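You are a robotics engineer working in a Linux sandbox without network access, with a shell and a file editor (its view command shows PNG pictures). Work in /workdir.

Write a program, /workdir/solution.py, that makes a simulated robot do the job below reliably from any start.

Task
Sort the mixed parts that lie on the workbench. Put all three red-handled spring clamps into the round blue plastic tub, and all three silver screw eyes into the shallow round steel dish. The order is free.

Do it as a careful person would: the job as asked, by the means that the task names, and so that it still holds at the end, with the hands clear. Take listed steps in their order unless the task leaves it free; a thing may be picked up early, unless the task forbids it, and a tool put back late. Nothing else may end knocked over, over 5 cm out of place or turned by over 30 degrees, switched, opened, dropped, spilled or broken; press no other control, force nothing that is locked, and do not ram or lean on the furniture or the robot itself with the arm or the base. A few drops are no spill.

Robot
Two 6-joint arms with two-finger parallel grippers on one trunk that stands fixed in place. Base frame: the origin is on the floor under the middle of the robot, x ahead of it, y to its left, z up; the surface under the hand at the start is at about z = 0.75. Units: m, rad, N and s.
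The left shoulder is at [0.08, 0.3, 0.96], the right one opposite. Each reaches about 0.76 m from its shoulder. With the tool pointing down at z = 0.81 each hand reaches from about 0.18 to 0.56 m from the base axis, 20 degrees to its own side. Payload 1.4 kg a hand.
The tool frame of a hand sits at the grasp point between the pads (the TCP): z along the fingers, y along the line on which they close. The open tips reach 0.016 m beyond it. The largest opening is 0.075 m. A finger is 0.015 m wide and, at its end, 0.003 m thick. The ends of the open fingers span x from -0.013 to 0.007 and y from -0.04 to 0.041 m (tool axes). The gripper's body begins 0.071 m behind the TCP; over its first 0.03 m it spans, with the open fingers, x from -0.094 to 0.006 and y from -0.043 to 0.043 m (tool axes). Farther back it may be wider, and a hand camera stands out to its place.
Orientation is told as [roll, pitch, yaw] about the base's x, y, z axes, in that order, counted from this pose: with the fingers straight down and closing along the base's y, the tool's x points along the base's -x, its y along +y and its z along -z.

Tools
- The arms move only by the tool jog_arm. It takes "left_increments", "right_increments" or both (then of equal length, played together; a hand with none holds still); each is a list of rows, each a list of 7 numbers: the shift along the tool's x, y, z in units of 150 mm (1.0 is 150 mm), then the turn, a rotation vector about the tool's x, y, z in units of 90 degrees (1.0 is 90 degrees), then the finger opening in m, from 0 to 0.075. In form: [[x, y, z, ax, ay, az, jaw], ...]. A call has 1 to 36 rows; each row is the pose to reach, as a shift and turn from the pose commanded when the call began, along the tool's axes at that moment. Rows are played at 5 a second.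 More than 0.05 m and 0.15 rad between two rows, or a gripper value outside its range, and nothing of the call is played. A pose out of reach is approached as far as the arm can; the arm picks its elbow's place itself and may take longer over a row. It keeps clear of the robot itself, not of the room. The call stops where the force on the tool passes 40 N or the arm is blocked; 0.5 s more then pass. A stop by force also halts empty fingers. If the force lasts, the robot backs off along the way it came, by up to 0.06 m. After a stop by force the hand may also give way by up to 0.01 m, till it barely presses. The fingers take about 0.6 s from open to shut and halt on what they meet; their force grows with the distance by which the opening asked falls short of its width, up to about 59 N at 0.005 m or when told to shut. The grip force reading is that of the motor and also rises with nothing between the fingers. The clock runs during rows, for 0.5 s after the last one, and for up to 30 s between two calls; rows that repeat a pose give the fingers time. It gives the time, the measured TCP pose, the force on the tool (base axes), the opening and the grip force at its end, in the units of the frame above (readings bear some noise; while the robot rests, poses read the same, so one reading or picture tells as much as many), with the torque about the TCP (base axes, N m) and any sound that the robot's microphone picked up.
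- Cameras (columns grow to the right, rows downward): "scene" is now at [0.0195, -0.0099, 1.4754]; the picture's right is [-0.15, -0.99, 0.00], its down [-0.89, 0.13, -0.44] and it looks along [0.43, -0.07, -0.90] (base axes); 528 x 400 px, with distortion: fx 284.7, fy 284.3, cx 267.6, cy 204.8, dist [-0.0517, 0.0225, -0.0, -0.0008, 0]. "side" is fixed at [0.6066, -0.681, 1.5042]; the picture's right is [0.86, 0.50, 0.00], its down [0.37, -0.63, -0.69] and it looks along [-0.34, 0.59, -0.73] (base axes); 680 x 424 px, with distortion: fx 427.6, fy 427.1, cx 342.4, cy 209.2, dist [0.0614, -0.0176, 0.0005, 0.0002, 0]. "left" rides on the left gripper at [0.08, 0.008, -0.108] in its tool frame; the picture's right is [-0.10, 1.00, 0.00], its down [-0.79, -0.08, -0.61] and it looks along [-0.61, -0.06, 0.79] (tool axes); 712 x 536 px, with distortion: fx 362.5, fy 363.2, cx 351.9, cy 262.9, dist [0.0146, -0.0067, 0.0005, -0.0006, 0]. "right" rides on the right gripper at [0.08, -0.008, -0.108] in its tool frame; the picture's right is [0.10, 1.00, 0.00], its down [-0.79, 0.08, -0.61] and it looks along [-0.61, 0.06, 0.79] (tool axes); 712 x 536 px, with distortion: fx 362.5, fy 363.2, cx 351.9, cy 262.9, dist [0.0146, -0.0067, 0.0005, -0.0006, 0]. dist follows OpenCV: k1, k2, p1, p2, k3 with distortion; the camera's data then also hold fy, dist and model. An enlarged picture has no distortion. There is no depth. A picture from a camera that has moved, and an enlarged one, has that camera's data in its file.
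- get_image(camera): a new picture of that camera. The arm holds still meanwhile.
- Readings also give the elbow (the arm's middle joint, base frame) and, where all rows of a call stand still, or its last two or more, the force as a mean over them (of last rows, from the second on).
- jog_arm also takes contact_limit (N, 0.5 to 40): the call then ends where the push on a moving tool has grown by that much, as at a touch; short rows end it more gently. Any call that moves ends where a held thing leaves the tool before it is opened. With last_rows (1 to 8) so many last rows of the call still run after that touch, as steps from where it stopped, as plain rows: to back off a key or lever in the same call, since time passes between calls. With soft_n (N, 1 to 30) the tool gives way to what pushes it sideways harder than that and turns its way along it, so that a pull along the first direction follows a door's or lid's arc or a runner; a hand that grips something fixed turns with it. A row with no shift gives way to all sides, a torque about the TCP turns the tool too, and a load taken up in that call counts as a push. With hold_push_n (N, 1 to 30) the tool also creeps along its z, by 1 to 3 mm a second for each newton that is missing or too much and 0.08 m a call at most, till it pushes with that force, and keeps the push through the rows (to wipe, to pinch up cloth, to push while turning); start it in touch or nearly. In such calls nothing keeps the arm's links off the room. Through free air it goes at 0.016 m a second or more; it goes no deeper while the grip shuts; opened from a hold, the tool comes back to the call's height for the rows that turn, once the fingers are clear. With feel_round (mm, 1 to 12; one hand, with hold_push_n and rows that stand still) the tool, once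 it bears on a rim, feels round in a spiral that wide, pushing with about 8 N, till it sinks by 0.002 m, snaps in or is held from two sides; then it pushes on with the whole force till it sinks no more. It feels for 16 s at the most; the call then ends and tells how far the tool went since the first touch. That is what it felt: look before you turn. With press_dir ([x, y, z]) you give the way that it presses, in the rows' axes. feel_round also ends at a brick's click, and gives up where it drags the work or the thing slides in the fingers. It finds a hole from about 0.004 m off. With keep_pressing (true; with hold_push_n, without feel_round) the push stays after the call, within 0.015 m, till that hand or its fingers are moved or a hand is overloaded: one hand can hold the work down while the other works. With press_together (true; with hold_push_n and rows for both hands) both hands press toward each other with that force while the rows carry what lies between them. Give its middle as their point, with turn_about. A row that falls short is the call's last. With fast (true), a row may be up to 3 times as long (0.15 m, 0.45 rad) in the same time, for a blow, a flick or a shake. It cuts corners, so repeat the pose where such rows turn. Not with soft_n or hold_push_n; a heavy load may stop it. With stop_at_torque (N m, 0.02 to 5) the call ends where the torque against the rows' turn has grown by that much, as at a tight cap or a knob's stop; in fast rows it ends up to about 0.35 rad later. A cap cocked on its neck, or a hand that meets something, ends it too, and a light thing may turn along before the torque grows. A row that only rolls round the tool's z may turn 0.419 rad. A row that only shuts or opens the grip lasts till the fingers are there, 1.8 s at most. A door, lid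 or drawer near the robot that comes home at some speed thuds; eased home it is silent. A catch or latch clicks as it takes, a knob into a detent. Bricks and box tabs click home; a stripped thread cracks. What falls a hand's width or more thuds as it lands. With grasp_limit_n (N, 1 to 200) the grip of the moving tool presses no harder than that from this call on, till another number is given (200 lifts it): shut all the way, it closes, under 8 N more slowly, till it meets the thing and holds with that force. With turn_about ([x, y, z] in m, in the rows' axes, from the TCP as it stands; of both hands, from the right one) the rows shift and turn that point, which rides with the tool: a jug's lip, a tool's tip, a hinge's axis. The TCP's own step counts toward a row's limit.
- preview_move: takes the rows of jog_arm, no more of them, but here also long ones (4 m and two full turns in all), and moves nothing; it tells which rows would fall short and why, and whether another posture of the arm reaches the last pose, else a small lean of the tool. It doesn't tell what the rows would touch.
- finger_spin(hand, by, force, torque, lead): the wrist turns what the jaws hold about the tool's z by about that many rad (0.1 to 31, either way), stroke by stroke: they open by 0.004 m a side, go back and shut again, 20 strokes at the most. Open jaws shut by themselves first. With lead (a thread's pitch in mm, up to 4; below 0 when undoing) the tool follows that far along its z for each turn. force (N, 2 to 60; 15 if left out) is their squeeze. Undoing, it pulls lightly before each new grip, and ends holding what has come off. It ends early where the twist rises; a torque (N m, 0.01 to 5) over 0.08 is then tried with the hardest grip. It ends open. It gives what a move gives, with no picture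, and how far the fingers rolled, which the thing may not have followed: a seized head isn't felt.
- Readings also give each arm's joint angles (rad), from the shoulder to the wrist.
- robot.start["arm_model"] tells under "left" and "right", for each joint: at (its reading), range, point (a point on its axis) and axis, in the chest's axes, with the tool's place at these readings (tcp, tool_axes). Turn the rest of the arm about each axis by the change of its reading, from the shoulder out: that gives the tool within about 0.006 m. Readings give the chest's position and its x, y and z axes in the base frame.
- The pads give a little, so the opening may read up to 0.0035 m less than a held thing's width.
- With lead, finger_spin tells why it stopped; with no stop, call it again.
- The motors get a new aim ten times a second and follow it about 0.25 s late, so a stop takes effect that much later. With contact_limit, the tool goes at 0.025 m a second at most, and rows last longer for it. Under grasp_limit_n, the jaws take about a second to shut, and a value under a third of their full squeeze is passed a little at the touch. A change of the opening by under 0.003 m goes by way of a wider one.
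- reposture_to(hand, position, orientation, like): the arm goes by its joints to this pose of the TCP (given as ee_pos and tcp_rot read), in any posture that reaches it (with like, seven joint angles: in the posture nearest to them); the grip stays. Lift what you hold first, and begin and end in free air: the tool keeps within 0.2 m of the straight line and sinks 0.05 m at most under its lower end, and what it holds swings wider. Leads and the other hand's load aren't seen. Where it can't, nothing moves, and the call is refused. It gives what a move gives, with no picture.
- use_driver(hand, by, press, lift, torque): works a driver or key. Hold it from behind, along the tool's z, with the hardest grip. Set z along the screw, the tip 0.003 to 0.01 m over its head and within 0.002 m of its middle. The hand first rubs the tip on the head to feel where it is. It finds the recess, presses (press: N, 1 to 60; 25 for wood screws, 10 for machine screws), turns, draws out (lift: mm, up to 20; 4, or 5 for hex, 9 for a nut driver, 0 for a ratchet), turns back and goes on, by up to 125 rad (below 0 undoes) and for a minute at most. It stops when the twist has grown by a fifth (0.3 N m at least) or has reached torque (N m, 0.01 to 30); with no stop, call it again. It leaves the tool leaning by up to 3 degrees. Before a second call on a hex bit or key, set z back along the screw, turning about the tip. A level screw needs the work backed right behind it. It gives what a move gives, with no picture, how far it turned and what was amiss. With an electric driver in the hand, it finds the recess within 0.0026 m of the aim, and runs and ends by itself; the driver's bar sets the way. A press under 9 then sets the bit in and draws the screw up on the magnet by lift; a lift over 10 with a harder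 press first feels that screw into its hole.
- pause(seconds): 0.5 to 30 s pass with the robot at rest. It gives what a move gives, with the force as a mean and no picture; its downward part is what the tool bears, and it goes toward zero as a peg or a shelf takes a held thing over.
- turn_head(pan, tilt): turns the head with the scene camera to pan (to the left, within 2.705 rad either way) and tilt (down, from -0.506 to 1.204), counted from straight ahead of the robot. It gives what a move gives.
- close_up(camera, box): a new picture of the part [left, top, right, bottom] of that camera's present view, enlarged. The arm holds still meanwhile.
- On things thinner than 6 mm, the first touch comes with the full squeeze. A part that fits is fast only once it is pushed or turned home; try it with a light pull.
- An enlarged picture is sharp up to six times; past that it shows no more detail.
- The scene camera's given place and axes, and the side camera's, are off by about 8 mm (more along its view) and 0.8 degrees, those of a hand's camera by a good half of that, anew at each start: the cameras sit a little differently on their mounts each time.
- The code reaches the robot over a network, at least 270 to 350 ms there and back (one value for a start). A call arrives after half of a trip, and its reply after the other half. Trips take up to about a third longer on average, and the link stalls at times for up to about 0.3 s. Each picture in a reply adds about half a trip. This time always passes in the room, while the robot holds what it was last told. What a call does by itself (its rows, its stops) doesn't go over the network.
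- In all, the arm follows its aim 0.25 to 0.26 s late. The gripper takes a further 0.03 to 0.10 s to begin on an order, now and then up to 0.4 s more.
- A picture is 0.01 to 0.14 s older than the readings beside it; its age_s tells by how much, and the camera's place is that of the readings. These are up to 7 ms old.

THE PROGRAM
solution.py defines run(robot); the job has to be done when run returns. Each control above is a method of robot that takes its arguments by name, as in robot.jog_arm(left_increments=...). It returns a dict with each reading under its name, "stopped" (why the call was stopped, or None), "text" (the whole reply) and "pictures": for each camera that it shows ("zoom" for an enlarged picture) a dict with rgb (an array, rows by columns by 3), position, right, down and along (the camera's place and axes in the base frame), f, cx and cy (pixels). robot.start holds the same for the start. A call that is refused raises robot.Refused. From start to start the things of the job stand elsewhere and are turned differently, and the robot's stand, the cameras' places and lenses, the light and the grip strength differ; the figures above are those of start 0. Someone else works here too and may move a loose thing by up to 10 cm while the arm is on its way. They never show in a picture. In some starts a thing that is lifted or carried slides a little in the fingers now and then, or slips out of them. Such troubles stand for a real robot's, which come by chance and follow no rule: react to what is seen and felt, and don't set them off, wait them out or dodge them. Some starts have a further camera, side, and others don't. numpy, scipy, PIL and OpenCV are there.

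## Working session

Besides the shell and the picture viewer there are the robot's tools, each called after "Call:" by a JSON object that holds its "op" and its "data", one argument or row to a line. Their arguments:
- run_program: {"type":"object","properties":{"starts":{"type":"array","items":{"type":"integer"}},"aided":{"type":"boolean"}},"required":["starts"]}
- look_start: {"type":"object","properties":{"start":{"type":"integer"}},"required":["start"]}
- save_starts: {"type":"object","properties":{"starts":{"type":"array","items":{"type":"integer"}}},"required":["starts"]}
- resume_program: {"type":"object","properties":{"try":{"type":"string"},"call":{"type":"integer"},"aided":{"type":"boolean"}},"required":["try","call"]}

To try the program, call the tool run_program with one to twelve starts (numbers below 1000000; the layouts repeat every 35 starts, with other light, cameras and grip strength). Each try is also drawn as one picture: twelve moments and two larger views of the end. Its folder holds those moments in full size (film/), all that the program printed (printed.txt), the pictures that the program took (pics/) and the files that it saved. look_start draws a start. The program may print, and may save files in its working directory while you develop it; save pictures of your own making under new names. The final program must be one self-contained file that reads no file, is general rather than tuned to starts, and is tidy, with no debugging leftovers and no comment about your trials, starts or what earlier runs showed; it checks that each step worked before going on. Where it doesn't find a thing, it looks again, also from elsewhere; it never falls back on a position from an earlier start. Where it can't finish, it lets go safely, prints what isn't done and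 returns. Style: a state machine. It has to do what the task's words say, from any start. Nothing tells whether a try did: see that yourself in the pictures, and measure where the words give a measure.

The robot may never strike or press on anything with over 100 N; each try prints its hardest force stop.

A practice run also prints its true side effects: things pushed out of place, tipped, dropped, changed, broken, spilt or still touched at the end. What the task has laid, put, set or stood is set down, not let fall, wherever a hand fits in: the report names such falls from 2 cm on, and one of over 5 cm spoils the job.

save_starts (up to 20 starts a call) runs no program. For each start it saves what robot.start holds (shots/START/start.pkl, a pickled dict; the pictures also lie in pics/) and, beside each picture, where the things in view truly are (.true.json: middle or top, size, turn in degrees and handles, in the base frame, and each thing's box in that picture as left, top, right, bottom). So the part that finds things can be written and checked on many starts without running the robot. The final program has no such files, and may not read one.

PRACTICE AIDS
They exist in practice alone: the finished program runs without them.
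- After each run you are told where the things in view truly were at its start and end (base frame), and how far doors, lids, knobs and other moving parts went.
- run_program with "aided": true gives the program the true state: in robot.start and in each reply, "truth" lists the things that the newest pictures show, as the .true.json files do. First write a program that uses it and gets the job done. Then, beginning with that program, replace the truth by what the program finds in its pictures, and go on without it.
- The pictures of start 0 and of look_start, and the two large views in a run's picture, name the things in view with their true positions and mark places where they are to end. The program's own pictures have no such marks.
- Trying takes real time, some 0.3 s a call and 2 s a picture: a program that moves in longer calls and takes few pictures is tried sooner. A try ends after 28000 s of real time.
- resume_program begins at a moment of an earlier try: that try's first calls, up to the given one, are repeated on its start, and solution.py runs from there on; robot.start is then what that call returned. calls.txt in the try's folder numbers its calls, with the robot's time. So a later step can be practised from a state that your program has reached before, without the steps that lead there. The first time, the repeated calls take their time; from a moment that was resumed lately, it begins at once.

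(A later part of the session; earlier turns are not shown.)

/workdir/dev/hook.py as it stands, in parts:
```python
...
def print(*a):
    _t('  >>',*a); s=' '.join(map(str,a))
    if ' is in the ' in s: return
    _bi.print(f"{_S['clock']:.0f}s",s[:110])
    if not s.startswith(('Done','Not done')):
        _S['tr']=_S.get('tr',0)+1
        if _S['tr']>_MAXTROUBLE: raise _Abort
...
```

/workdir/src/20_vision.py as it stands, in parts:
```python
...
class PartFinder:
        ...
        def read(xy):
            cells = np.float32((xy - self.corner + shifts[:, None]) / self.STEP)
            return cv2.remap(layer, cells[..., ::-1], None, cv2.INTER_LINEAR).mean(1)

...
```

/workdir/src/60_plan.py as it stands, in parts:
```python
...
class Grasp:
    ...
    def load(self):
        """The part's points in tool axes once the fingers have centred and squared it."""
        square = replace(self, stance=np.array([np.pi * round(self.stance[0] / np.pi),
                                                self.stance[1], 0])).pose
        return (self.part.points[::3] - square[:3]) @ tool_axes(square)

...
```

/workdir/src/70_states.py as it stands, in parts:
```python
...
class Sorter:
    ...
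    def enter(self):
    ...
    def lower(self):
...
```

```bash
cd /workdir && cat > dev/rel2.py <<'E'
"""tub releases in the program's own (seen) frame"""
import sys,re,pickle,numpy as np
num=lambda s:np.array(list(map(float,re.findall(r'-?\d+\.?\d*',s))))
for run in sys.argv[1:]:
    t=open(run+'/trace.txt').read(); L=pickle.load(open(run+'/log.pkl','rb'))
    tub={}; last=None
    for e in L[1:]:
        if e[0]=='call':
            x=[u for u in e[5].get('truth',[]) if u['name']=='nut tub']
            if x: last=np.array(x[0]['centre'][:2])*1000
            tub[e[1]]=last
    del L
    for m in re.finditer(r"find_vessel \('tub', '(\[[^\]]*\])'\) \S+\n     plan_release \('([^']*)'[^\n]*\n== enter(.*?)== lower(.*?)== let_go t=\d+ \w+ pose (\S+ \S+ \S+ \S+ \S+) aim([^\n]*)\n  (\d+)",t,re.S):
        c,p,fin,n=num(m[1]),num(m[2]),num(m[5]),int(m[7]); F=[num(x)[2:] for x in re.findall(r'fit_rim ([^\n]*)',m[3])]
        if len(F)!=2 or len(F[1])<3: print(run[5:],n,'fits',F); continue
        M=np.array([[np.cos(p[3]),np.sin(p[3])],[-np.sin(p[3]),np.cos(p[3])]]); f=lambda v:','.join(f'{x:3.0f}' for x in M@v[:2])
        d=F[1]-F[0]; est=F[1]+d*(829-p[2])/46
        print(run[5:],n,f't{p[4]:.2f} plan',f(p[:2]-c[:2]),f'z{p[2]:.0f} | drift',f(d),'| got',f(fin[:2]-est[:2]),f'z{fin[2]:.0f}','| tub moved: down',f(tub[n-1]-tub[n-7]),' open',f(tub[n]-tub[n-1]),' up',f(tub[n+2]-tub[n]))
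E
python dev/rel2.py runs/012_start*; grep -A14 "== enter t=4\|== enter t=39" runs/012_start0/trace.txt | cut -c1-140 | head -34
```

```text
012_start0 30 t0.34 plan  11, -0 z772 | drift   3,  1 | got  12, -0 z772 | tub moved: down   4, -1  open   9, -0  up  -1, -1
012_start0 128 t0.34 plan   9, -1 z774 | drift   4,  1 | got  10,  1 z776 | tub moved: down   2,  1  open   7,  0  up   0,  0
012_start0 216 t0.46 plan  14, -0 z782 | drift   3,  2 | got  17, -2 z782 | tub moved: down  22,  1  open  -3, -1  up  -1, -1
012_start1 90 t0.34 plan   8, -0 z772 | drift  -2, -2 | got   6, -0 z772 | tub moved: down   0,  0  open   5,  3  up   0,  0
012_start1 183 t0.34 plan   5,  0 z774 | drift  -2, -2 | got   7,  1 z774 | tub moved: down   0,  0  open   0,  1  up   0,  0
012_start1 245 t0.46 plan  16,  0 z782 | drift  -1, -1 | got  16, -1 z784 | tub moved: down   1, -0  open   0,  0  up   0,  0
012_start14 94 t0.34 plan   9, -1 z772 | drift  -2, -0 | got   8,  0 z771 | tub moved: down   0,  0  open   2,  1  up   0,  0
012_start14 156 t0.34 plan  10,  0 z774 | drift  -2, -0 | got  10, -1 z775 | tub moved: down   0,  0  open   2,  0  up   0,  0
012_start6 64 t0.34 plan   9, -0 z772 | drift  -1, -1 | got  10,  1 z771 | tub moved: down   0,  0  open   5,  0  up   0,  0
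012_start6 94 t0.34 plan  10,  1 z774 | drift  -1, -1 | got  10, -0 z774 | tub moved: down   0,  0  open   2,  2  up   0,  0
012_start6 188 t0.46 plan  14,  0 z782 | drift  -1, -1 | got  15,  1 z783 | tub moved: down   5,  1  open   0,  0  up   0,  0
== enter t=39 right pose [443 -140 886]/0.39 0.33 -0.00 aim [444 -138 883]/0.40 0.34 0.00 herr -6.2
  24 41.9 jog r n2 [436 -144 868]/0.39 0.32 -0.01 F [8 2 0] w17.3   
  25 get_image right log#35 
     fit_rim [435 -143] [438 -143 830]
  26 44.4 jog r n6 [438 -143 832]/0.39 0.35 -0.01 F [-0 0 2] w17.3   
  27 get_image right log#37 
     fit_rim [438 -143] [440 -141 831]
== lower t=44 right pose [437 -144 838]/0.39 0.35 -0.01 aim [435 -143 829]/0.40 0.34 0.00 herr -6.6
  28 48.0 jog r n11 [455 -133 779]/0.39 0.34 0.00 F [-2 -1 3] w17.3   
  29 49.4 jog r n3 [454 -134 766]/0.39 0.34 0.00 F [1 0 2] w17.3   
== let_go t=49 right pose [454 -134 772]/0.39 0.34 0.00 aim [449 -133 763]/0.40 0.33 0.01 herr -6.6
  30 50.9 jog r n2 [454 -134 765]/0.39 0.34 0.00 F [0 0 2] w27.3   
  31 53.1 jog r n7 [450 -136 869]/0.40 0.32 0.00 F [-4 -2 -2] w27.3   
  32 54.5 jog r n2 [451 -135 872]/0.40 0.32 0.00 F [0 -1 -2] w0.3   
  33 56.1 jog r n2 [451 -135 872]/0.40 0.32 0.00 F [2 -0 -0] w75.3   
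--
== enter t=390 right pose [455 -119 880]/0.41 0.46 0.00 aim [456 -120 879]/0.43 0.46 0.00 herr -6.9
  210 395.0 jog r n3 [451 -132 863]/0.40 0.44 0.00 F [0 1 -1] w14.1   
  211 get_image right log#290 
     fit_rim [453 -135] [457 -136 830]
  212 397.6 jog r n6 [453 -131 826]/0.40 0.46 0.00 F [-0 1 2] w14.1   
  213 get_image right log#292 
     fit_rim [457 -136] [459 -133 831]
== lower t=398 right pose [453 -131 832]/0.40 0.46 0.00 aim [453 -135 829]/0.40 0.46 0.00 herr -6.9
  214 400.7 jog r n9 [476 -125 791]/0.40 0.46 -0.00 F [-0 1 2] w14.0   
  215 402.1 jog r n3 [477 -125 775]/0.40 0.46 -0.00 F [0 0 2] w14.0   
== let_go t=402 right pose [477 -125 782]/0.40 0.46 -0.00 aim [475 -128 777]/0.40 0.45 0.00 herr -6.9
  216 403.6 jog r n2 [477 -124 775]/0.40 0.46 -0.00 F [1 0 2] w27.3   
  217 405.6 jog r n6 [472 -127 867]/0.40 0.44 -0.00 F [-0 -0 -2] w27.3   
  218 407.1 jog r n2 [473 -127 868]/0.40 0.44 -0.00 F [2 0 -0] w0.0   
  219 408.7 jog r n2 [473 -126 868]/0.40 0.44 -0.00 F [2 2 -2] w74.6   
```

```bash
cd /workdir; ls; ls src dev; wc -l src/*; cat src/10_head.py
```

```text
dev
pics
runs
shots
solution.py
src
start0
dev:
a5.py
build.sh
data.py
e1.py
e2.py
e3.py
e4.py
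e5.py
e6.py
e7.py
ed.py
feat.py
fr.py
geo.py
geo2.py
geo3.py
hook.py
hv
kin.py
l0.py
lib0.py
m1.png
m2.png
m3.png
mkset.py
mont.py
moves.py
o1.txt
o2.txt
p1.py
p2.py
p3.py
rel.py
rel2.py
replay.py
shape.py
show.py
src_old
src_run010
t1.py
t2.py
t3.py
t4.py
t5.py
t6.py
t7.py
t8.py
te.py
th.py
th2.py
tips.py
tm.py
tops
tops.py
tubviews.pkl
tv.py
tves.py
tves2.py
tves3.py

src:
10_head.py
20_vision.py
30_mount.py
40_arm.py
50_scene.py
60_plan.py
70_states.py
  167 src/10_head.py
  277 src/20_vision.py
   65 src/30_mount.py
  252 src/40_arm.py
  141 src/50_scene.py
  165 src/60_plan.py
  363 src/70_states.py
 1430 total
"""Sorts the spring clamps into the round blue tub and the screw eyes into the steel dish.

The head camera maps the bench. The hand cameras, calibrated on the fingertips, guide the last
centimetres of each grasp and each set-down. A state machine checks every step and surveys the
bench again whenever something is not as expected. Units: m, rad, N; base frame unless noted.
"""
import enum
import functools
import itertools
from dataclasses import dataclass, replace

import cv2
import numpy as np
from scipy import ndimage
from scipy.optimize import least_squares, minimize
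from scipy.spatial import cKDTree
from scipy.spatial.transform import Rotation

BENCH_Z = 0.75
FOAM_Z = BENCH_Z + 0.04
TRAVEL_Z = BENCH_Z + 0.125
WORK_AREA = ((0.18, 0.74), (-0.70, 0.60))
PARTS_OF_A_KIND = 3


def polyline(corners, step=0.002):
    """Evenly spaced points along a line through the corners."""
    corners = np.asarray(corners, float)
    run = np.r_[0, np.cumsum(np.linalg.norm(np.diff(corners, axis=0), axis=1))]
    at = np.linspace(0, run[-1], max(2, round(run[-1] / step) + 1))
    return np.column_stack([np.interp(at, run, column) for column in corners.T])


def heading(angle):
    return np.stack([np.cos(angle), np.sin(angle)], axis=-1)


def wrap(angle):
    return (angle + np.pi) % (2 * np.pi) - np.pi


def distance(a, b):
    return np.linalg.norm(a - b, axis=-1)


def turned(points, angle):
    c, s = np.cos(angle), np.sin(angle)
    return points @ np.array([[c, s], [-s, c]])


def at_height(xy, z):
    xy = np.asarray(xy, float)
    return np.concatenate([xy, np.broadcast_to(z, xy.shape[:-1])[..., None]], axis=-1)


def rotation(vector):
    return Rotation.from_rotvec(vector).as_matrix()


def rotation_vector(matrix):
    return Rotation.from_matrix(matrix).as_rotvec()


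# ----------------------------------------------------------------------------------------------
# The things of the job
# ----------------------------------------------------------------------------------------------

@dataclass(frozen=True)
class Vessel:
    name: str
    radius: float           # outside, at the rim
    rim_z: float
    edge_z: float           # where the rim's outer edge shows in pictures
    mouth_radius: float     # inside, at the rim
    floor_radius: float
    floor_z: float

    def outline(self, xy):
        ring = heading(np.linspace(0, 2 * np.pi, 48))
        return np.vstack([at_height(xy + self.radius * ring, self.rim_z),
                          at_height(xy + (self.floor_radius + 0.005) * ring, BENCH_Z)])


TUB = Vessel("tub", 0.0565, BENCH_Z + 0.085, BENCH_Z + 0.081, 0.051, 0.041, BENCH_Z + 0.003)
DISH = Vessel("dish", 0.075, BENCH_Z + 0.042, BENCH_Z + 0.042, 0.071, 0.056, BENCH_Z + 0.013)


@dataclass(frozen=True)
class Hold:
    """A place on a part, in the part's frame, where the fingers can take it."""
    xy: tuple
    angle: float            # of the gripped faces against the part's axis
    leeway: float           # by how much the fingers may miss it along these faces
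    openings: tuple         # of the fingers as they come down on it, the last just clear of it
    widths: tuple           # the least and the most that a good grip reads
    cost: float = 0.0


@dataclass(frozen=True, eq=False)
class Shape:
    """A part at rest, in its own frame: x along it, z up from what it lies on."""
    strokes: list           # runs of points (x, y, z) through its red or shiny pieces
    halo: float             # at this distance from them the bench shows
    holds: tuple            # the best comes first


def clamp_shapes():
    """An A with red handles and tips and the pivot at the origin: flat, and on one lever."""
    def wall(*corners):
        return np.vstack([at_height(polyline(corners), z) for z in (0.002, 0.005, 0.008, 0.011)])

    flat = [wall((-0.0232, 0.0128 * side), (-0.0053, 0.0083 * side)) for side in (1, -1)]
    flat.append(wall((0.014, 0.003), (0.021, 0.0015), (0.021, -0.0015), (0.014, -0.003)))
    on_lever = rotation((0, 0.243, 0)) @ rotation((np.pi / 2, 0, 0))
    upright = [(stroke - (0, 0, 0.0065)) @ on_lever.T + (0, 0, 0.0083) for stroke in flat]
    body = Hold((-0.003, 0), 0, 0.005, (0.05, 0.04, 0.033, 0.027), (0.008, 0.024))
    nose = Hold((0.016, 0), 0, 0.004, (0.028, 0.02, 0.016), (0.003, 0.014), 1.2)
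    handles = [Hold((-0.0195, 0.012 * side), -0.25 * side, 0.004, (0.019, 0.015, 0.012),
                    (0.0012, 0.007), 1.2) for side in (1, -1)]
    return Shape(flat, 0.005, (body, nose, *handles)), Shape(upright, 0.005, (body,))


def eye_shape():
    """A drop-shaped ring with the threaded shank along +x."""
    ring = np.array([-0.0245, 0]) + 0.0123 * heading(np.radians(np.linspace(60, 300, 25)))
    neck = (0.0015, 0)
    lines = [[neck, *ring[:5]], ring[4:21], [*ring[20:], neck], [neck, (0.02, 0)],
             [(0.02, 0), (0.037, 0)]]
    shank = Hold((0.014, 0), 0, 0.007, (0.036, 0.026, 0.018, 0.014), (0.0025, 0.009))
    wire = Hold(ring[12], np.pi / 2, 0.005, (0.019, 0.016, 0.014), (0.0025, 0.009), 1.0)
    holds = (shank, replace(shank, xy=(0.028, 0), leeway=0.005, cost=0.6), wire,
             replace(wire, xy=ring[3], angle=0), replace(wire, xy=ring[21], angle=0))
    return Shape([at_height(polyline(line), 0.004) for line in lines], 0.0075, holds)


@dataclass(frozen=True, eq=False)
class Kind:
    name: str
    vessel: Vessel
    shapes: tuple           # the usual way of lying comes first
    height: float
    scores: tuple           # of a match that is worth a closer look, and of a sure one


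CLAMP = Kind("spring clamp", TUB, clamp_shapes(), 0.012, (0.3, 0.5))
EYE = Kind("screw eye", DISH, (eye_shape(),), 0.008, (0.5, 0.8))
KINDS = (CLAMP, EYE)


@dataclass(frozen=True, eq=False)
class Part:
    kind: Kind
    shape: Shape
    xy: np.ndarray
    yaw: float
    z: float                # height of what it lies on
    score: float = 1.0

    @property
    def points(self):
        return self.place(np.vstack(self.shape.strokes))

    def place(self, points):
        """Points of its shape in the base frame."""
        return at_height(self.xy + turned(points[:, :2], self.yaw), self.z + points[:, 2])
```

```bash
cd /workdir; cat src/20_vision.py
```

```text
# ----------------------------------------------------------------------------------------------
# Finding things in pictures
# ----------------------------------------------------------------------------------------------

def grid(area, step):
    """Cell centres of a level area ((x from, to), (y from, to)); rows run along x."""
    return np.stack(np.meshgrid(*(np.arange(*span, step) for span in area), indexing="ij"), -1)


def around(xy, reach):
    return tuple((value - reach, value + reach) for value in xy)


def disc(radius):
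    size = 2 * round(radius) + 1
    return cv2.getStructuringElement(cv2.MORPH_ELLIPSE, (size, size))


class Camera:
    """The geometry of one picture."""

    def __init__(self, picture):
        self.origin = np.array(picture["position"], float)
        self.axes = np.column_stack([picture[name] for name in ("right", "down", "along")])
        self.focal = np.array([picture["f"], picture.get("fy", picture["f"])])
        self.centre = np.array([picture["cx"], picture["cy"]])
        self.dist = np.array(picture.get("dist", np.zeros(5)), float)
        self.size = np.array(picture["rgb"].shape[1::-1])

    def pixels(self, points):
        local = (np.asarray(points) - self.origin) @ self.axes
        xy = np.clip(local[..., :2] / np.maximum(local[..., 2:], 1e-3), -1.6, 1.6)
        if self.dist.any():
            k1, k2, p1, p2 = self.dist[:4]
            r2 = (xy ** 2).sum(-1, keepdims=True)
            xy = (xy * (1 + k1 * r2 + k2 * r2 ** 2) + 2 * xy.prod(-1, keepdims=True) * [p1, p2]
                  + (r2 + 2 * xy ** 2) * [p2, p1])
        return xy * self.focal + self.centre

    def followed(self, points, z):
        """Where (x, y) the lines of sight through these points cross the height z."""
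        sights = points - self.origin
        return self.origin[:2] + sights[..., :2] * (z - self.origin[2]) / sights[..., 2:]

    def rays(self, pixels):
        """Directions, in the camera's own axes, in which these pixels look."""
        xy = (np.asarray(pixels, float) - self.centre) / self.focal
        xy = cv2.undistortPoints(xy.reshape(-1, 1, 2), np.eye(3), self.dist).reshape(-1, 2)
        return at_height(xy, 1.0)


class View(Camera):
    """A picture with colour measures relative to the bench's wood."""

    def __init__(self, picture):
        super().__init__(picture)
        rgb = cv2.GaussianBlur(picture["rgb"].astype(np.float32), (0, 0), 0.7)
        red, green, blue = cv2.split(rgb)
        self.light = red
        self.saturation = (red - blue) / (red + 6)
        wood = (self.saturation > 0.45) & (red > 45) & (green > 0.45 * red) & (green < 0.9 * red)
        level, hue = 140.0, 0.9
        if wood.sum() > 500:
            level = float(np.median(red[wood]))
            hue = float(np.percentile((red - green)[wood] / np.maximum(green - blue, 1)[wood], 65))
        # Warmth is high on wood and foam, in shade or sheen, and about zero on anything grey.
        self.warmth = (red - blue) / np.sqrt((red + 6) * level)
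        # Redness is zero on wood and on grey, and high on the handles.
        self.redness = (red - green - hue * (green - blue)) / (red + 0.15 * level)
        self.yellowness = np.arctan2(green - blue, red - green)
        self.hidden = np.array(picture.get("blank", np.zeros(red.shape)), np.uint8)

    def sample(self, layer, points):
        """The layer's values where these points appear; NaN where they are out of sight."""
        uv = self.pixels(points).astype(np.float32)
        flat = uv if uv.ndim == 3 else uv.reshape(1, -1, 2)
        values = cv2.remap(layer, flat, None, cv2.INTER_LINEAR, borderValue=np.nan)
        values[cv2.remap(self.hidden, flat, None, cv2.INTER_NEAREST) > 0] = np.nan
        return values.reshape(uv.shape[:-1])

    def hide(self, points, margin=0):
        """Marks the outline of a convex body as not to be looked at."""
        hull = cv2.convexHull(self.pixels(points).round().astype(np.int32))
        cv2.fillConvexPoly(self.hidden, hull, 1)
        if margin:
            cv2.polylines(self.hidden, [hull], True, 1, 2 * margin)


def joined_picture(tiles):
    """Joins pictures taken from one place into one that looks straight down on the bench."""
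    step = 0.001
    cells = at_height(grid(WORK_AREA, step), BENCH_Z)
    total, weights = 0, 0
    for tile in tiles:
        camera = Camera(tile)
        uv = camera.pixels(cells).astype(np.float32)
        weight = np.clip(np.minimum(uv, camera.size - 1 - uv).min(-1, keepdims=True) - 1, 0, 30)
        total = total + weight * cv2.remap(tile["rgb"], uv, None, cv2.INTER_CUBIC)
        weights = weights + weight
    cy, cx, _ = (camera.origin - cells[0, 0]) / step
    return {"rgb": total / np.maximum(weights, 1e-6), "blank": weights[..., 0] == 0,
            "position": camera.origin, "right": (0, 1, 0), "down": (1, 0, 0), "along": (0, 0, -1),
            "f": (camera.origin[2] - BENCH_Z) / step, "cx": cx, "cy": cy}


class PartFinder:
    """Matches the shapes of one kind of part against a view, seen from above at height z."""

    STEP = 0.001

    def __init__(self, view, kind, area, z):
        self.view, self.kind, self.z = view, kind, z
        self.plane = z + kind.height / 2
        self.corner = np.array([span[0] for span in area])
        self.evidence = self.weigh(at_height(grid(area, self.STEP), self.plane))
        self.coarse, self.fine = (cv2.GaussianBlur(self.evidence, (0, 0), sigma)
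                                  for sigma in (1.8, 0.8))

    def weigh(self, cells):
        """About 1 on thin red things (for clamps) or thin grey things (for eyes), else 0."""
        view, step = self.view, self.STEP
        layer = view.sample(view.redness if self.kind is CLAMP else view.warmth, cells)
        unseen = np.isnan(layer)
        layer[unseen] = 0
        if self.kind is CLAMP:
            ground = cv2.morphologyEx(cv2.GaussianBlur(layer, (0, 0), 0.002 / step),
                                      cv2.MORPH_OPEN, disc(0.016 / step))
            evidence = (layer - np.maximum(ground, -0.03) - 0.08) / 0.22
        else:
            ground = cv2.morphologyEx(layer, cv2.MORPH_CLOSE, disc(0.007 / step))
            evidence = ((ground - layer) / np.maximum(ground, 0.3) - 0.1) / 0.55
        return np.where(unseen, np.float32(0), np.clip(evidence, 0, 1.2))

    def pattern(self, part):
        """Where the part's strokes would show, and a fringe around them where it wouldn't."""
        strokes = [self.view.followed(part.place(stroke), self.plane)
                   for stroke in part.shape.strokes]
        points = np.vstack(strokes)
        fringe = (points[::3, None] + part.shape.halo * heading(np.arange(7) * 0.9)).reshape(-1, 2)
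        clear = cKDTree(points).query(fringe)[0] > 0.85 * part.shape.halo
        return [*strokes, fringe[clear]]

    def scores(self, layer, pattern, shifts):
        def read(xy):
            cells = np.float32((xy - self.corner + shifts[:, None]) / self.STEP)
            return cv2.remap(layer, cells[..., ::-1], None, cv2.INTER_LINEAR).mean(1)

        *strokes, fringe = map(read, pattern)
        return 0.6 * np.mean(strokes, 0) + 0.4 * np.min(strokes, 0) - FRINGE * fringe

    def best_match(self, shape, xy, yaws, reach):
        """The best place for the shape within reach of xy, starting from one of the yaws."""
        shifts = grid(around((0, 0), reach + 1e-6), 0.003).reshape(-1, 2)
        guesses = [Part(self.kind, shape, xy, yaw, self.z) for yaw in yaws]
        table = np.array([self.scores(self.coarse, self.pattern(guess), shifts)
                          for guess in guesses])
        row, column = np.unravel_index(table.argmax(), table.shape)
        part = replace(guesses[row], xy=xy + shifts[column])
        pattern = self.pattern(part)

        def misfit(change):
            moved = [part.xy + turned(points - part.xy, change[2]) for points in pattern]
            return -self.scores(self.fine, moved, change[None, :2])[0]

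        simplex = np.vstack([np.zeros(3), np.diag([0.002, 0.002, 0.07])])
        fit = minimize(misfit, np.zeros(3), method="Nelder-Mead",
                       options={"initial_simplex": simplex, "xatol": 1e-3, "fatol": 2e-3})
        return replace(part, xy=part.xy + fit.x[:2], yaw=wrap(part.yaw + fit.x[2]), score=-fit.fun)

    def all_matches(self):
        mass = cv2.GaussianBlur(np.where(self.evidence > 0.35, self.evidence, 0), (0, 0),
                                0.01 / self.STEP)
        peaks = np.argwhere((mass == ndimage.maximum_filter(mass, 15)) & (mass > 0.045))
        yaws = np.radians(np.arange(0, 360, 8))
        usual, *others = self.kind.shapes
        for cell in sorted(peaks, key=lambda cell: -mass[tuple(cell)])[:14]:
            seed = self.corner + cell * self.STEP
            matches = [self.best_match(usual, seed, yaws, 0.03)]
            if matches[0].score < 0.7:
                matches += [self.best_match(shape, seed, yaws, 0.03) for shape in others]
            yield max(matches, key=lambda part: part.score - 0.1 * (part.shape is not usual))


FRINGE = 1.0


def find_parts(view, kind, area, z=BENCH_Z):
    """The parts of one kind that lie in the area at height z, best match first."""
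    matches = PartFinder(view, kind, area, z).all_matches()
    return distinct([part for part in matches if part.score > kind.scores[0]])


def track_part(view, part, reach):
    """The part as the view shows it, given that it lies much as before; None if it's gone."""
    finder = PartFinder(view, part.kind, around(part.xy, reach + 0.06), part.z)
    seen = finder.best_match(part.shape, part.xy, part.yaw + np.linspace(-0.28, 0.28, 5), reach)
    return seen if seen.score > part.kind.scores[0] else None


def distinct(parts):
    """Keeps the best of any matches that claim the same piece."""
    kept = []
    for part in sorted(parts, key=lambda part: -part.score):
        shared = [np.mean(distance(part.points[:, None, :2], other.points[:, :2]).min(1) < 0.004)
                  for other in kept]
        if max(shared, default=0) < 0.3:
            kept.append(part)
    return kept


def rim_edge(view, vessel, centre, search):
    """Points on the outer edge of a rim that is expected about this centre (x, y, z)."""
    step = 0.0004
    radii = vessel.radius + np.arange(-search - 0.005, search + 0.005, step)
    spokes = heading(np.linspace(0, 2 * np.pi, 120, endpoint=False))
    points = centre + at_height(spokes[:, None] * radii[:, None], 0)
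    profiles = view.sample(view.saturation if vessel is TUB else view.warmth, points)
    slopes = ndimage.gaussian_filter1d(profiles, 0.0006 / step, axis=1, order=1) / step
    edge = []
    for spoke, profile, slope in zip(points, profiles, slopes):
        if np.isnan(slope).any():
            continue
        first, last = 5, len(radii) - 5
        if vessel is TUB:
            # The lip is bluer than anything beside it; its edge is the first rise outside it.
            first = ndimage.uniform_filter1d(profile, 7)[:last].argmin()
            last = first + round(0.007 / step)
        index = first + slope[first:last].argmax()
        if slope[index] > 35:
            edge.append(spoke[index])
    return np.reshape(edge, (-1, 3))


def fit_rim(view, vessel, xy):
    """The centre (x, y, z) of the vessel's rim near xy, or None if it isn't there."""
    def misfit(centre):
        return distance(view.followed(edge, centre[2]), centre[:2]) - vessel.radius

    centre = np.r_[xy, vessel.edge_z]
    for search in (0.010, 0.004):
        edge = rim_edge(view, vessel, centre, search)
        if len(edge) < 40:
            return None
        centre = least_squares(
            lambda c: np.r_[misfit(c) / 0.001, (c[2] - vessel.edge_z) / 0.005],
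            centre, loss="cauchy", x_scale=0.001).x
    on_rim = edge[np.abs(misfit(centre)) < 0.002]
    if len(on_rim) < max(40, 0.5 * len(edge)):
        return None
    lip, wall = (view.sample(view.saturation, centre + (on_rim - centre) * share)
                 for share in (0.96, 0.75))
    blueness = np.median(np.nan_to_num(wall - lip))
    right_colour = blueness > 0.09 if vessel is TUB else blueness < 0.06
    right_size = abs(centre[2] - vessel.edge_z) < 0.012 + 0.06 * (view.origin[2] - vessel.rim_z)
    return centre if right_colour and right_size else None


def find_vessel(view, vessel, area):
    """Looks for a grey disc of the vessel's size, with a blue lip if it is the tub."""
    step = 0.002
    margin = vessel.radius + 0.02
    cells = grid([(low - margin, high + margin) for low, high in area], step)
    points = at_height(cells, vessel.edge_z)
    grey = np.nan_to_num(np.clip((0.3 - view.sample(view.warmth, points)) / 0.12, -1, 1))
    radius = np.linalg.norm(grid(around((0, 0), margin), step) + step / 2, axis=-1)
    inside = (radius < vessel.radius - 0.003) & (radius > vessel.radius * 0.6)
    outside = (radius > vessel.radius + 0.003) & (radius < vessel.radius + 0.016)
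    kernel = (inside / inside.sum() - outside / outside.sum()).astype(np.float32)
    match = cv2.filter2D(grey, -1, kernel, borderType=cv2.BORDER_CONSTANT)
    peaks = np.argwhere((match == ndimage.maximum_filter(match, 21)) & (match > 0.5))
    for cell in sorted(peaks, key=lambda cell: -match[tuple(cell)])[:4]:
        centre = fit_rim(view, vessel, cells[tuple(cell)])
        if centre is not None:
            return centre
    return None
```

```bash
cd /workdir; cat src/30_mount.py src/40_arm.py
```

```text
def find_fingertip(view, expected, side):
    """The pixel at the point of the dark wedge near the expected pixel, or None."""
    inside = [(0, 4), (1, 8), (2, 13), (4, 20)]
    outside = [(-3, -4), (0, -4), (3, -4), (10, 3), (13, 8), (17, 14), (-9, 4), (-11, 10), (-13, 18)]
    reach = 34
    u, v = expected.round().astype(int)

    def probes(offsets):
        return np.array([view.light[v + dv - reach:v + dv + reach,
                                    u + side * du - reach:u + side * du + reach]
                         for du, dv in offsets]) + 5

    dark, bright = probes(inside).max(0), probes(outside).min(0)
    row, column = np.unravel_index((bright / dark).argmax(), dark.shape)
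    if bright[row, column] < 1.6 * dark[row, column]:
        return None
    level = (bright[row, column] + dark[row, column]) / 2 - 5
    u, v, zoom = u + column - reach, v + row - reach, 4
    patch = cv2.resize(view.light[v - 8:v + 12, u - 12:u + 12], None, fx=zoom, fy=zoom,
                       interpolation=cv2.INTER_CUBIC)
    labels, _ = ndimage.label(patch < level)
    rows, columns = np.nonzero((labels == labels[12 * zoom, 12 * zoom]) & (labels > 0))
    if len(rows) == 0 or rows.min() == 0:
        return None
    point = np.array([columns[rows < rows.min() + 2.5 * zoom].mean(), rows.min() - 0.5])
    return (point + 0.5) / zoom - 0.5 + (u - 12, v - 8)


class CameraMount:
    """Where a hand camera really sits, learnt from where it sees the fingertips."""

    def __init__(self, view, pose):
        axes = tool_axes(pose)
        self.origin, self.axes = (view.origin - pose[:3]) @ axes, axes.T @ view.axes
        self.shift, self.turn = np.zeros(3), np.eye(3)
        self.sightings = []

    def hand_pose(self, view):
        """The hand's pose as it was read when the picture was taken."""
        axes = view.axes @ self.axes.T
        return pose_of(view.origin - axes @ (self.origin + [0, 0, TIP_BEYOND_TCP]), axes)

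    def learn(self, view, pose, opening):
        for side in (-1, 1):
            tip = np.array([[0.006, side * (opening / 2 + 0.0012), 0]])
            pixel = find_fingertip(view, view.pixels(carried(tip, pose))[0], side)
            if pixel is not None:
                self.sightings.append((tip[0] - self.origin, view.rays(pixel)[0, :2]))
        if not self.sightings:
            return
        tips, seen = map(np.array, zip(*self.sightings))

        def misfit(p):
            local = (tips - p[:3]) @ rotation(p[3:]) @ self.axes
            return np.r_[(local[:, :2] / local[:, 2:] - seen).ravel() / 0.002, p / 0.008]

        fit = least_squares(misfit, np.zeros(6), loss="soft_l1", x_scale=0.001)
        self.shift, self.turn = fit.x[:3], rotation(fit.x[3:])

    def correct(self, view, pose):
        axes = tool_axes(pose)
        view.origin = view.origin + axes @ self.shift
        view.axes = axes @ self.turn @ axes.T @ view.axes


# ----------------------------------------------------------------------------------------------
# The arms. A pose is (x, y, z, yaw, tilt, lean) of the point between the fingertips: tilt swings
# the tips forward along the hand's heading, and lean swings them sideways.
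# ----------------------------------------------------------------------------------------------

TOOL_DOWN = np.diag([-1.0, 1.0, -1.0])
TIP_BEYOND_TCP = 0.016
FULLY_OPEN = 0.075


def tool_axes(poses):
    angles = np.asarray(poses)[..., [3, 5, 4]] * [1, 1, -1]
    return Rotation.from_euler("ZXY", angles).as_matrix() @ TOOL_DOWN


def pose_of(tcp, axes):
    yaw, lean, pitch = Rotation.from_matrix(axes @ TOOL_DOWN).as_euler("ZXY")
    return np.r_[tcp + TIP_BEYOND_TCP * axes[:, 2], yaw, -pitch, lean]


def tcp_of(pose):
    return pose[:3] - TIP_BEYOND_TCP * tool_axes(pose)[:, 2]


def raised(poses, height):
    return poses + np.array([0, 0, height, 0, 0, 0])


def with_z(poses, z):
    return poses * (1, 1, 0, 1, 1, 1) + (0, 0, z, 0, 0, 0)


def drawn_back(poses, z):
    """The poses moved back along the fingers until the tips are at height z."""
    along = tool_axes(poses)[..., 2]
    shift = along * (z - poses[..., 2:3]) / along[..., 2:]
    return poses + np.concatenate([shift, 0 * shift], axis=-1)


def path(waypoints, step, turn=0.12):
    """Poses after the first waypoint, no farther apart than the step and the turn."""
    poses = []
    for start, end in zip(waypoints, waypoints[1:]):
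        change = end - start
        count = max(np.linalg.norm(change[:3]) / step, np.abs(change[3:]).sum() / turn, 1)
        poses.extend(np.linspace(start, end, int(np.ceil(count)) + 1)[1:])
    return np.array(poses)


def box(xs, ys, zs):
    return np.array(list(itertools.product(xs, ys, zs)))


def hand_bodies(opening):
    """Convex pieces of the gripper and its camera, in tool axes from the fingertips."""
    sections = [(0, -0.003, 0.003), (-0.024, -0.022, 0.009), (-0.059, -0.050, 0.024),
                (-0.068, -0.090, 0.024), (-0.079, -0.090, 0.024)]
    bodies = []
    for side in (1, -1):
        levels = [box((0.006, rear), side * (opening / 2 + np.array([0, thickness])), [z])
                  for z, rear, thickness in sections]
        bodies += [np.vstack(pair) for pair in zip(levels, levels[1:])]
    return bodies + [box((0.008, -0.094), (-0.034, 0.034), (-0.07, -0.084)),
                     box((0.008, -0.094), (-0.044, 0.044), (-0.084, -0.12)),
                     box((-0.01, -0.078), (-0.034, 0.034), (-0.12, -0.19)),
                     box((0.068, 0.104), (-0.022, 0.022), (-0.118, -0.15))]


@functools.cache
def hand_cloud(opening):
    """Points all over the hand, in tool axes from the fingertips."""
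    points = np.vstack([polyline(pair, 0.009) for body in hand_bodies(opening)
                        for pair in itertools.combinations(body, 2)])
    corners = np.vstack(hand_bodies(opening))
    cells = np.round(points / np.where(points[:, 2:] > -0.03, 0.005, 0.018))
    return np.unique(np.vstack([corners, points[np.unique(cells, axis=0, return_index=True)[1]]]),
                     axis=0)


def carried(cloud, poses):
    """Points given in tool axes from the fingertips, in the base frame for each pose."""
    return poses[..., None, :3] + cloud @ np.swapaxes(tool_axes(poses), -1, -2)


class Kinematics:
    def __init__(self, start, hand):
        model = start["arm_model"][hand]
        real = np.linalg.norm(model["axis"], axis=1) > 0.5
        chest, origin = np.array(start["chest axes"]), np.array(start["chest position"])
        self.rest = np.array(model["at"])[real]
        self.limits = np.array(model["range"])[real] + [0.06, -0.06]
        self.limits[-1] += [0.15, -0.15]
        self.points = np.array(model["point"])[real] @ chest + origin
        self.axes = np.array(model["axis"])[real] @ chest
        self.tool = (np.array(model["tool_axes"]) @ chest).T
        self.tip = np.array(model["tcp"]) @ chest + origin + TIP_BEYOND_TCP * self.tool[:, 2]
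        self.base = self.points[0, :2]

    def bearing(self, xy):
        """The direction in which the arm points to reach xy."""
        offset = xy - self.base
        return np.arctan2(offset[..., 1], offset[..., 0])

    def forward(self, angles):
        turn, shift = np.tile(np.eye(3), (len(angles), 1, 1)), 0
        pivots, axes = [], []
        for point, axis, change in zip(self.points, self.axes, (angles - self.rest).T):
            pivots.append(turn @ point + shift)
            axes.append(turn @ axis)
            turn = turn @ rotation(change[:, None] * axis)
            shift = pivots[-1] - turn @ point
        return turn @ self.tip + shift, turn @ self.tool, np.stack(pivots, 1), np.stack(axes, 1)

    def reaches(self, poses):
        """Which of the poses the arm can take with some joint travel to spare."""
        angles = np.tile(self.rest, (len(poses), 1))
        angles[:, 0] = self.bearing(poses[:, :2])
        angles[:, -1] = angles[:, 0] - poses[:, 3]
        wanted = tool_axes(poses)
        for _ in range(20):
            angles = np.clip(angles, *self.limits.T)
            tip, tool, pivots, axes = self.forward(angles)
            error = np.c_[poses[:, :3] - tip, 0.2 * rotation_vector(wanted @ tool.swapaxes(1, 2))]
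            slopes = np.concatenate([np.cross(axes, tip[:, None] - pivots), 0.2 * axes], axis=2)
            change = np.linalg.solve(slopes @ slopes.swapaxes(1, 2) + 1e-4 * np.eye(6),
                                     slopes @ error[..., None])[..., 0]
            angles = angles + change / np.maximum(1, np.abs(change).max(1, keepdims=True) / 0.4)
        return np.linalg.norm(error, axis=1) < 0.001


class Stopped(Exception):
    """A move ended short of its goal."""


class Arm:
    """One arm with its gripper and camera. `pose` is measured and `aim` is commanded."""

    def __init__(self, robot, hand):
        self.robot, self.hand = robot, hand
        side = 1 if hand == "left" else -1
        self.parking = np.array([0.13, 0.55 * side, 0.98, 1.3 * side, 0, 0])
        self.home = np.array([0.32, 0.30 * side, 0.94, 0, 0.1, 0])
        self.standby = np.array([0.39, 0.32 * side, 0.89, 0, 0.1, 0])   # over the bench
        self.parked = False
        self.kinematics = Kinematics(robot.start, hand)
        self.height_error = 0.0     # by how much the readings lie above the bench's frame
        self.opening = FULLY_OPEN
        self.read(robot.start)
        self.aim = self.pose
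        view = View(robot.start["pictures"][hand])
        self.mount = CameraMount(view, self.pose)
        self.mount.learn(view, self.pose, self.width)

    @property
    def holds(self):
        return self.opening == 0 and self.width > 0.002

    def read(self, reply):
        axes = Rotation.from_euler("xyz", reply[f"{self.hand}_tcp_rot"]).as_matrix() @ TOOL_DOWN
        pose = pose_of(np.array(reply[f"{self.hand}_ee_pos"]), axes)
        self.pose = raised(pose, -self.height_error)
        self.width = reply[f"{self.hand}_gripper_width"]

    def correct_height(self, error):
        """Takes in that something of known height was met this much higher than expected."""
        self.height_error += error
        self.pose, self.aim = raised(self.pose, -error), raised(self.aim, -error)

    def rows(self, poses):
        axes, tcp = tool_axes(self.aim), tcp_of(self.aim)
        rows = [[*(tcp_of(pose) - tcp) @ axes / 0.15,
                 *rotation_vector(axes.T @ tool_axes(pose)) / (np.pi / 2), self.opening]
                for pose in poses]
        return {f"{self.hand}_increments": np.array(rows).tolist()}

    def can_follow(self, *waypoints):
        rows = self.rows(path([self.aim, *waypoints], 0.06, 0.5))
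        return f"{self.hand} hand would fall short" not in self.robot.preview_move(**rows)

    def jog(self, poses, **options):
        reply = self.robot.jog_arm(**self.rows(poses), **options)
        self.read(reply)
        # A call that is cut short leaves the robot's own aim about where the hand has got to.
        cut_short = reply["stopped"] or any("out of reach" in key for key in reply)
        self.aim = self.pose if cut_short else poses[-1]
        if reply["stopped"]:
            raise Stopped(reply["stopped"].split(";")[0])

    def move(self, *waypoints, step=0.03):
        poses = path([self.aim, *waypoints], step)
        for first in range(0, len(poses), 30):
            piece = poses[first:first + 30]
            self.jog(piece)
            miss = np.abs(self.pose - piece[-1])
            if miss[:3].max() > 0.03 or miss[3:].max() > 0.15:
                raise Stopped("the hand fell short of its goal")

    def sink_to(self, goal):
        """Comes down slowly, allowing for the lag that the last descent has shown."""
        aim = goal + self.aim - self.pose
        self.move(with_z(aim, (2 * self.aim[2] + aim[2]) / 3), aim, step=0.006)

    def touch_down(self, z):
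        """Lets the hand sink until it bears on something; tells how far above z that is."""
        rows = int(np.clip((self.pose[2] - z + 0.025) / 0.003, 6, 30))
        self.jog([self.aim] * rows, hold_push_n=4, press_dir=(-tool_axes(self.aim)[2]).tolist())
        self.aim = with_z(self.aim, self.pose[2] - 0.01)    # the soft joints give by about this
        return self.pose[2] - z

    def set_fingers(self, opening):
        self.opening = opening
        self.jog([self.aim] * 2)

    def rise(self):
        if self.aim[2] < TRAVEL_Z - 0.005:
            self.move(raised(self.aim, 0.005), with_z(self.aim, TRAVEL_Z + 0.005), step=0.02)

    def park(self):
        """Takes the arm out of the head camera's view."""
        if not self.parked:
            self.rise()
            self.move(self.home)
            self.swing_to(self.parking)
            self.parked = True

    def unpark(self):
        if self.parked:
            self.parked = False
            self.swing_to(self.home)

    def swing_to(self, pose):
        """Goes by the joints, which is only for free air."""
        angles = Rotation.from_matrix(tool_axes(pose) @ TOOL_DOWN).as_euler("xyz")
        tcp = tcp_of(raised(pose, self.height_error))
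        reply = self.robot.reposture_to(hand=self.hand, position=tcp.tolist(),
                                        orientation=angles.tolist())
        self.read(reply)
        self.aim = self.pose if reply["stopped"] else pose

    def look(self):
        """A picture from the hand's camera, with the hand itself marked as hidden."""
        view = View(self.robot.get_image(camera=self.hand)["pictures"][self.hand])
        view.origin[2] -= self.height_error
        self.pose = self.mount.hand_pose(view)
        if self.width > 0.03:
            self.mount.learn(view, self.pose, self.width)
        self.mount.correct(view, self.pose)
        for body in hand_bodies(self.width)[:-1]:
            view.hide(carried(body, self.pose), 2)
        return view
```

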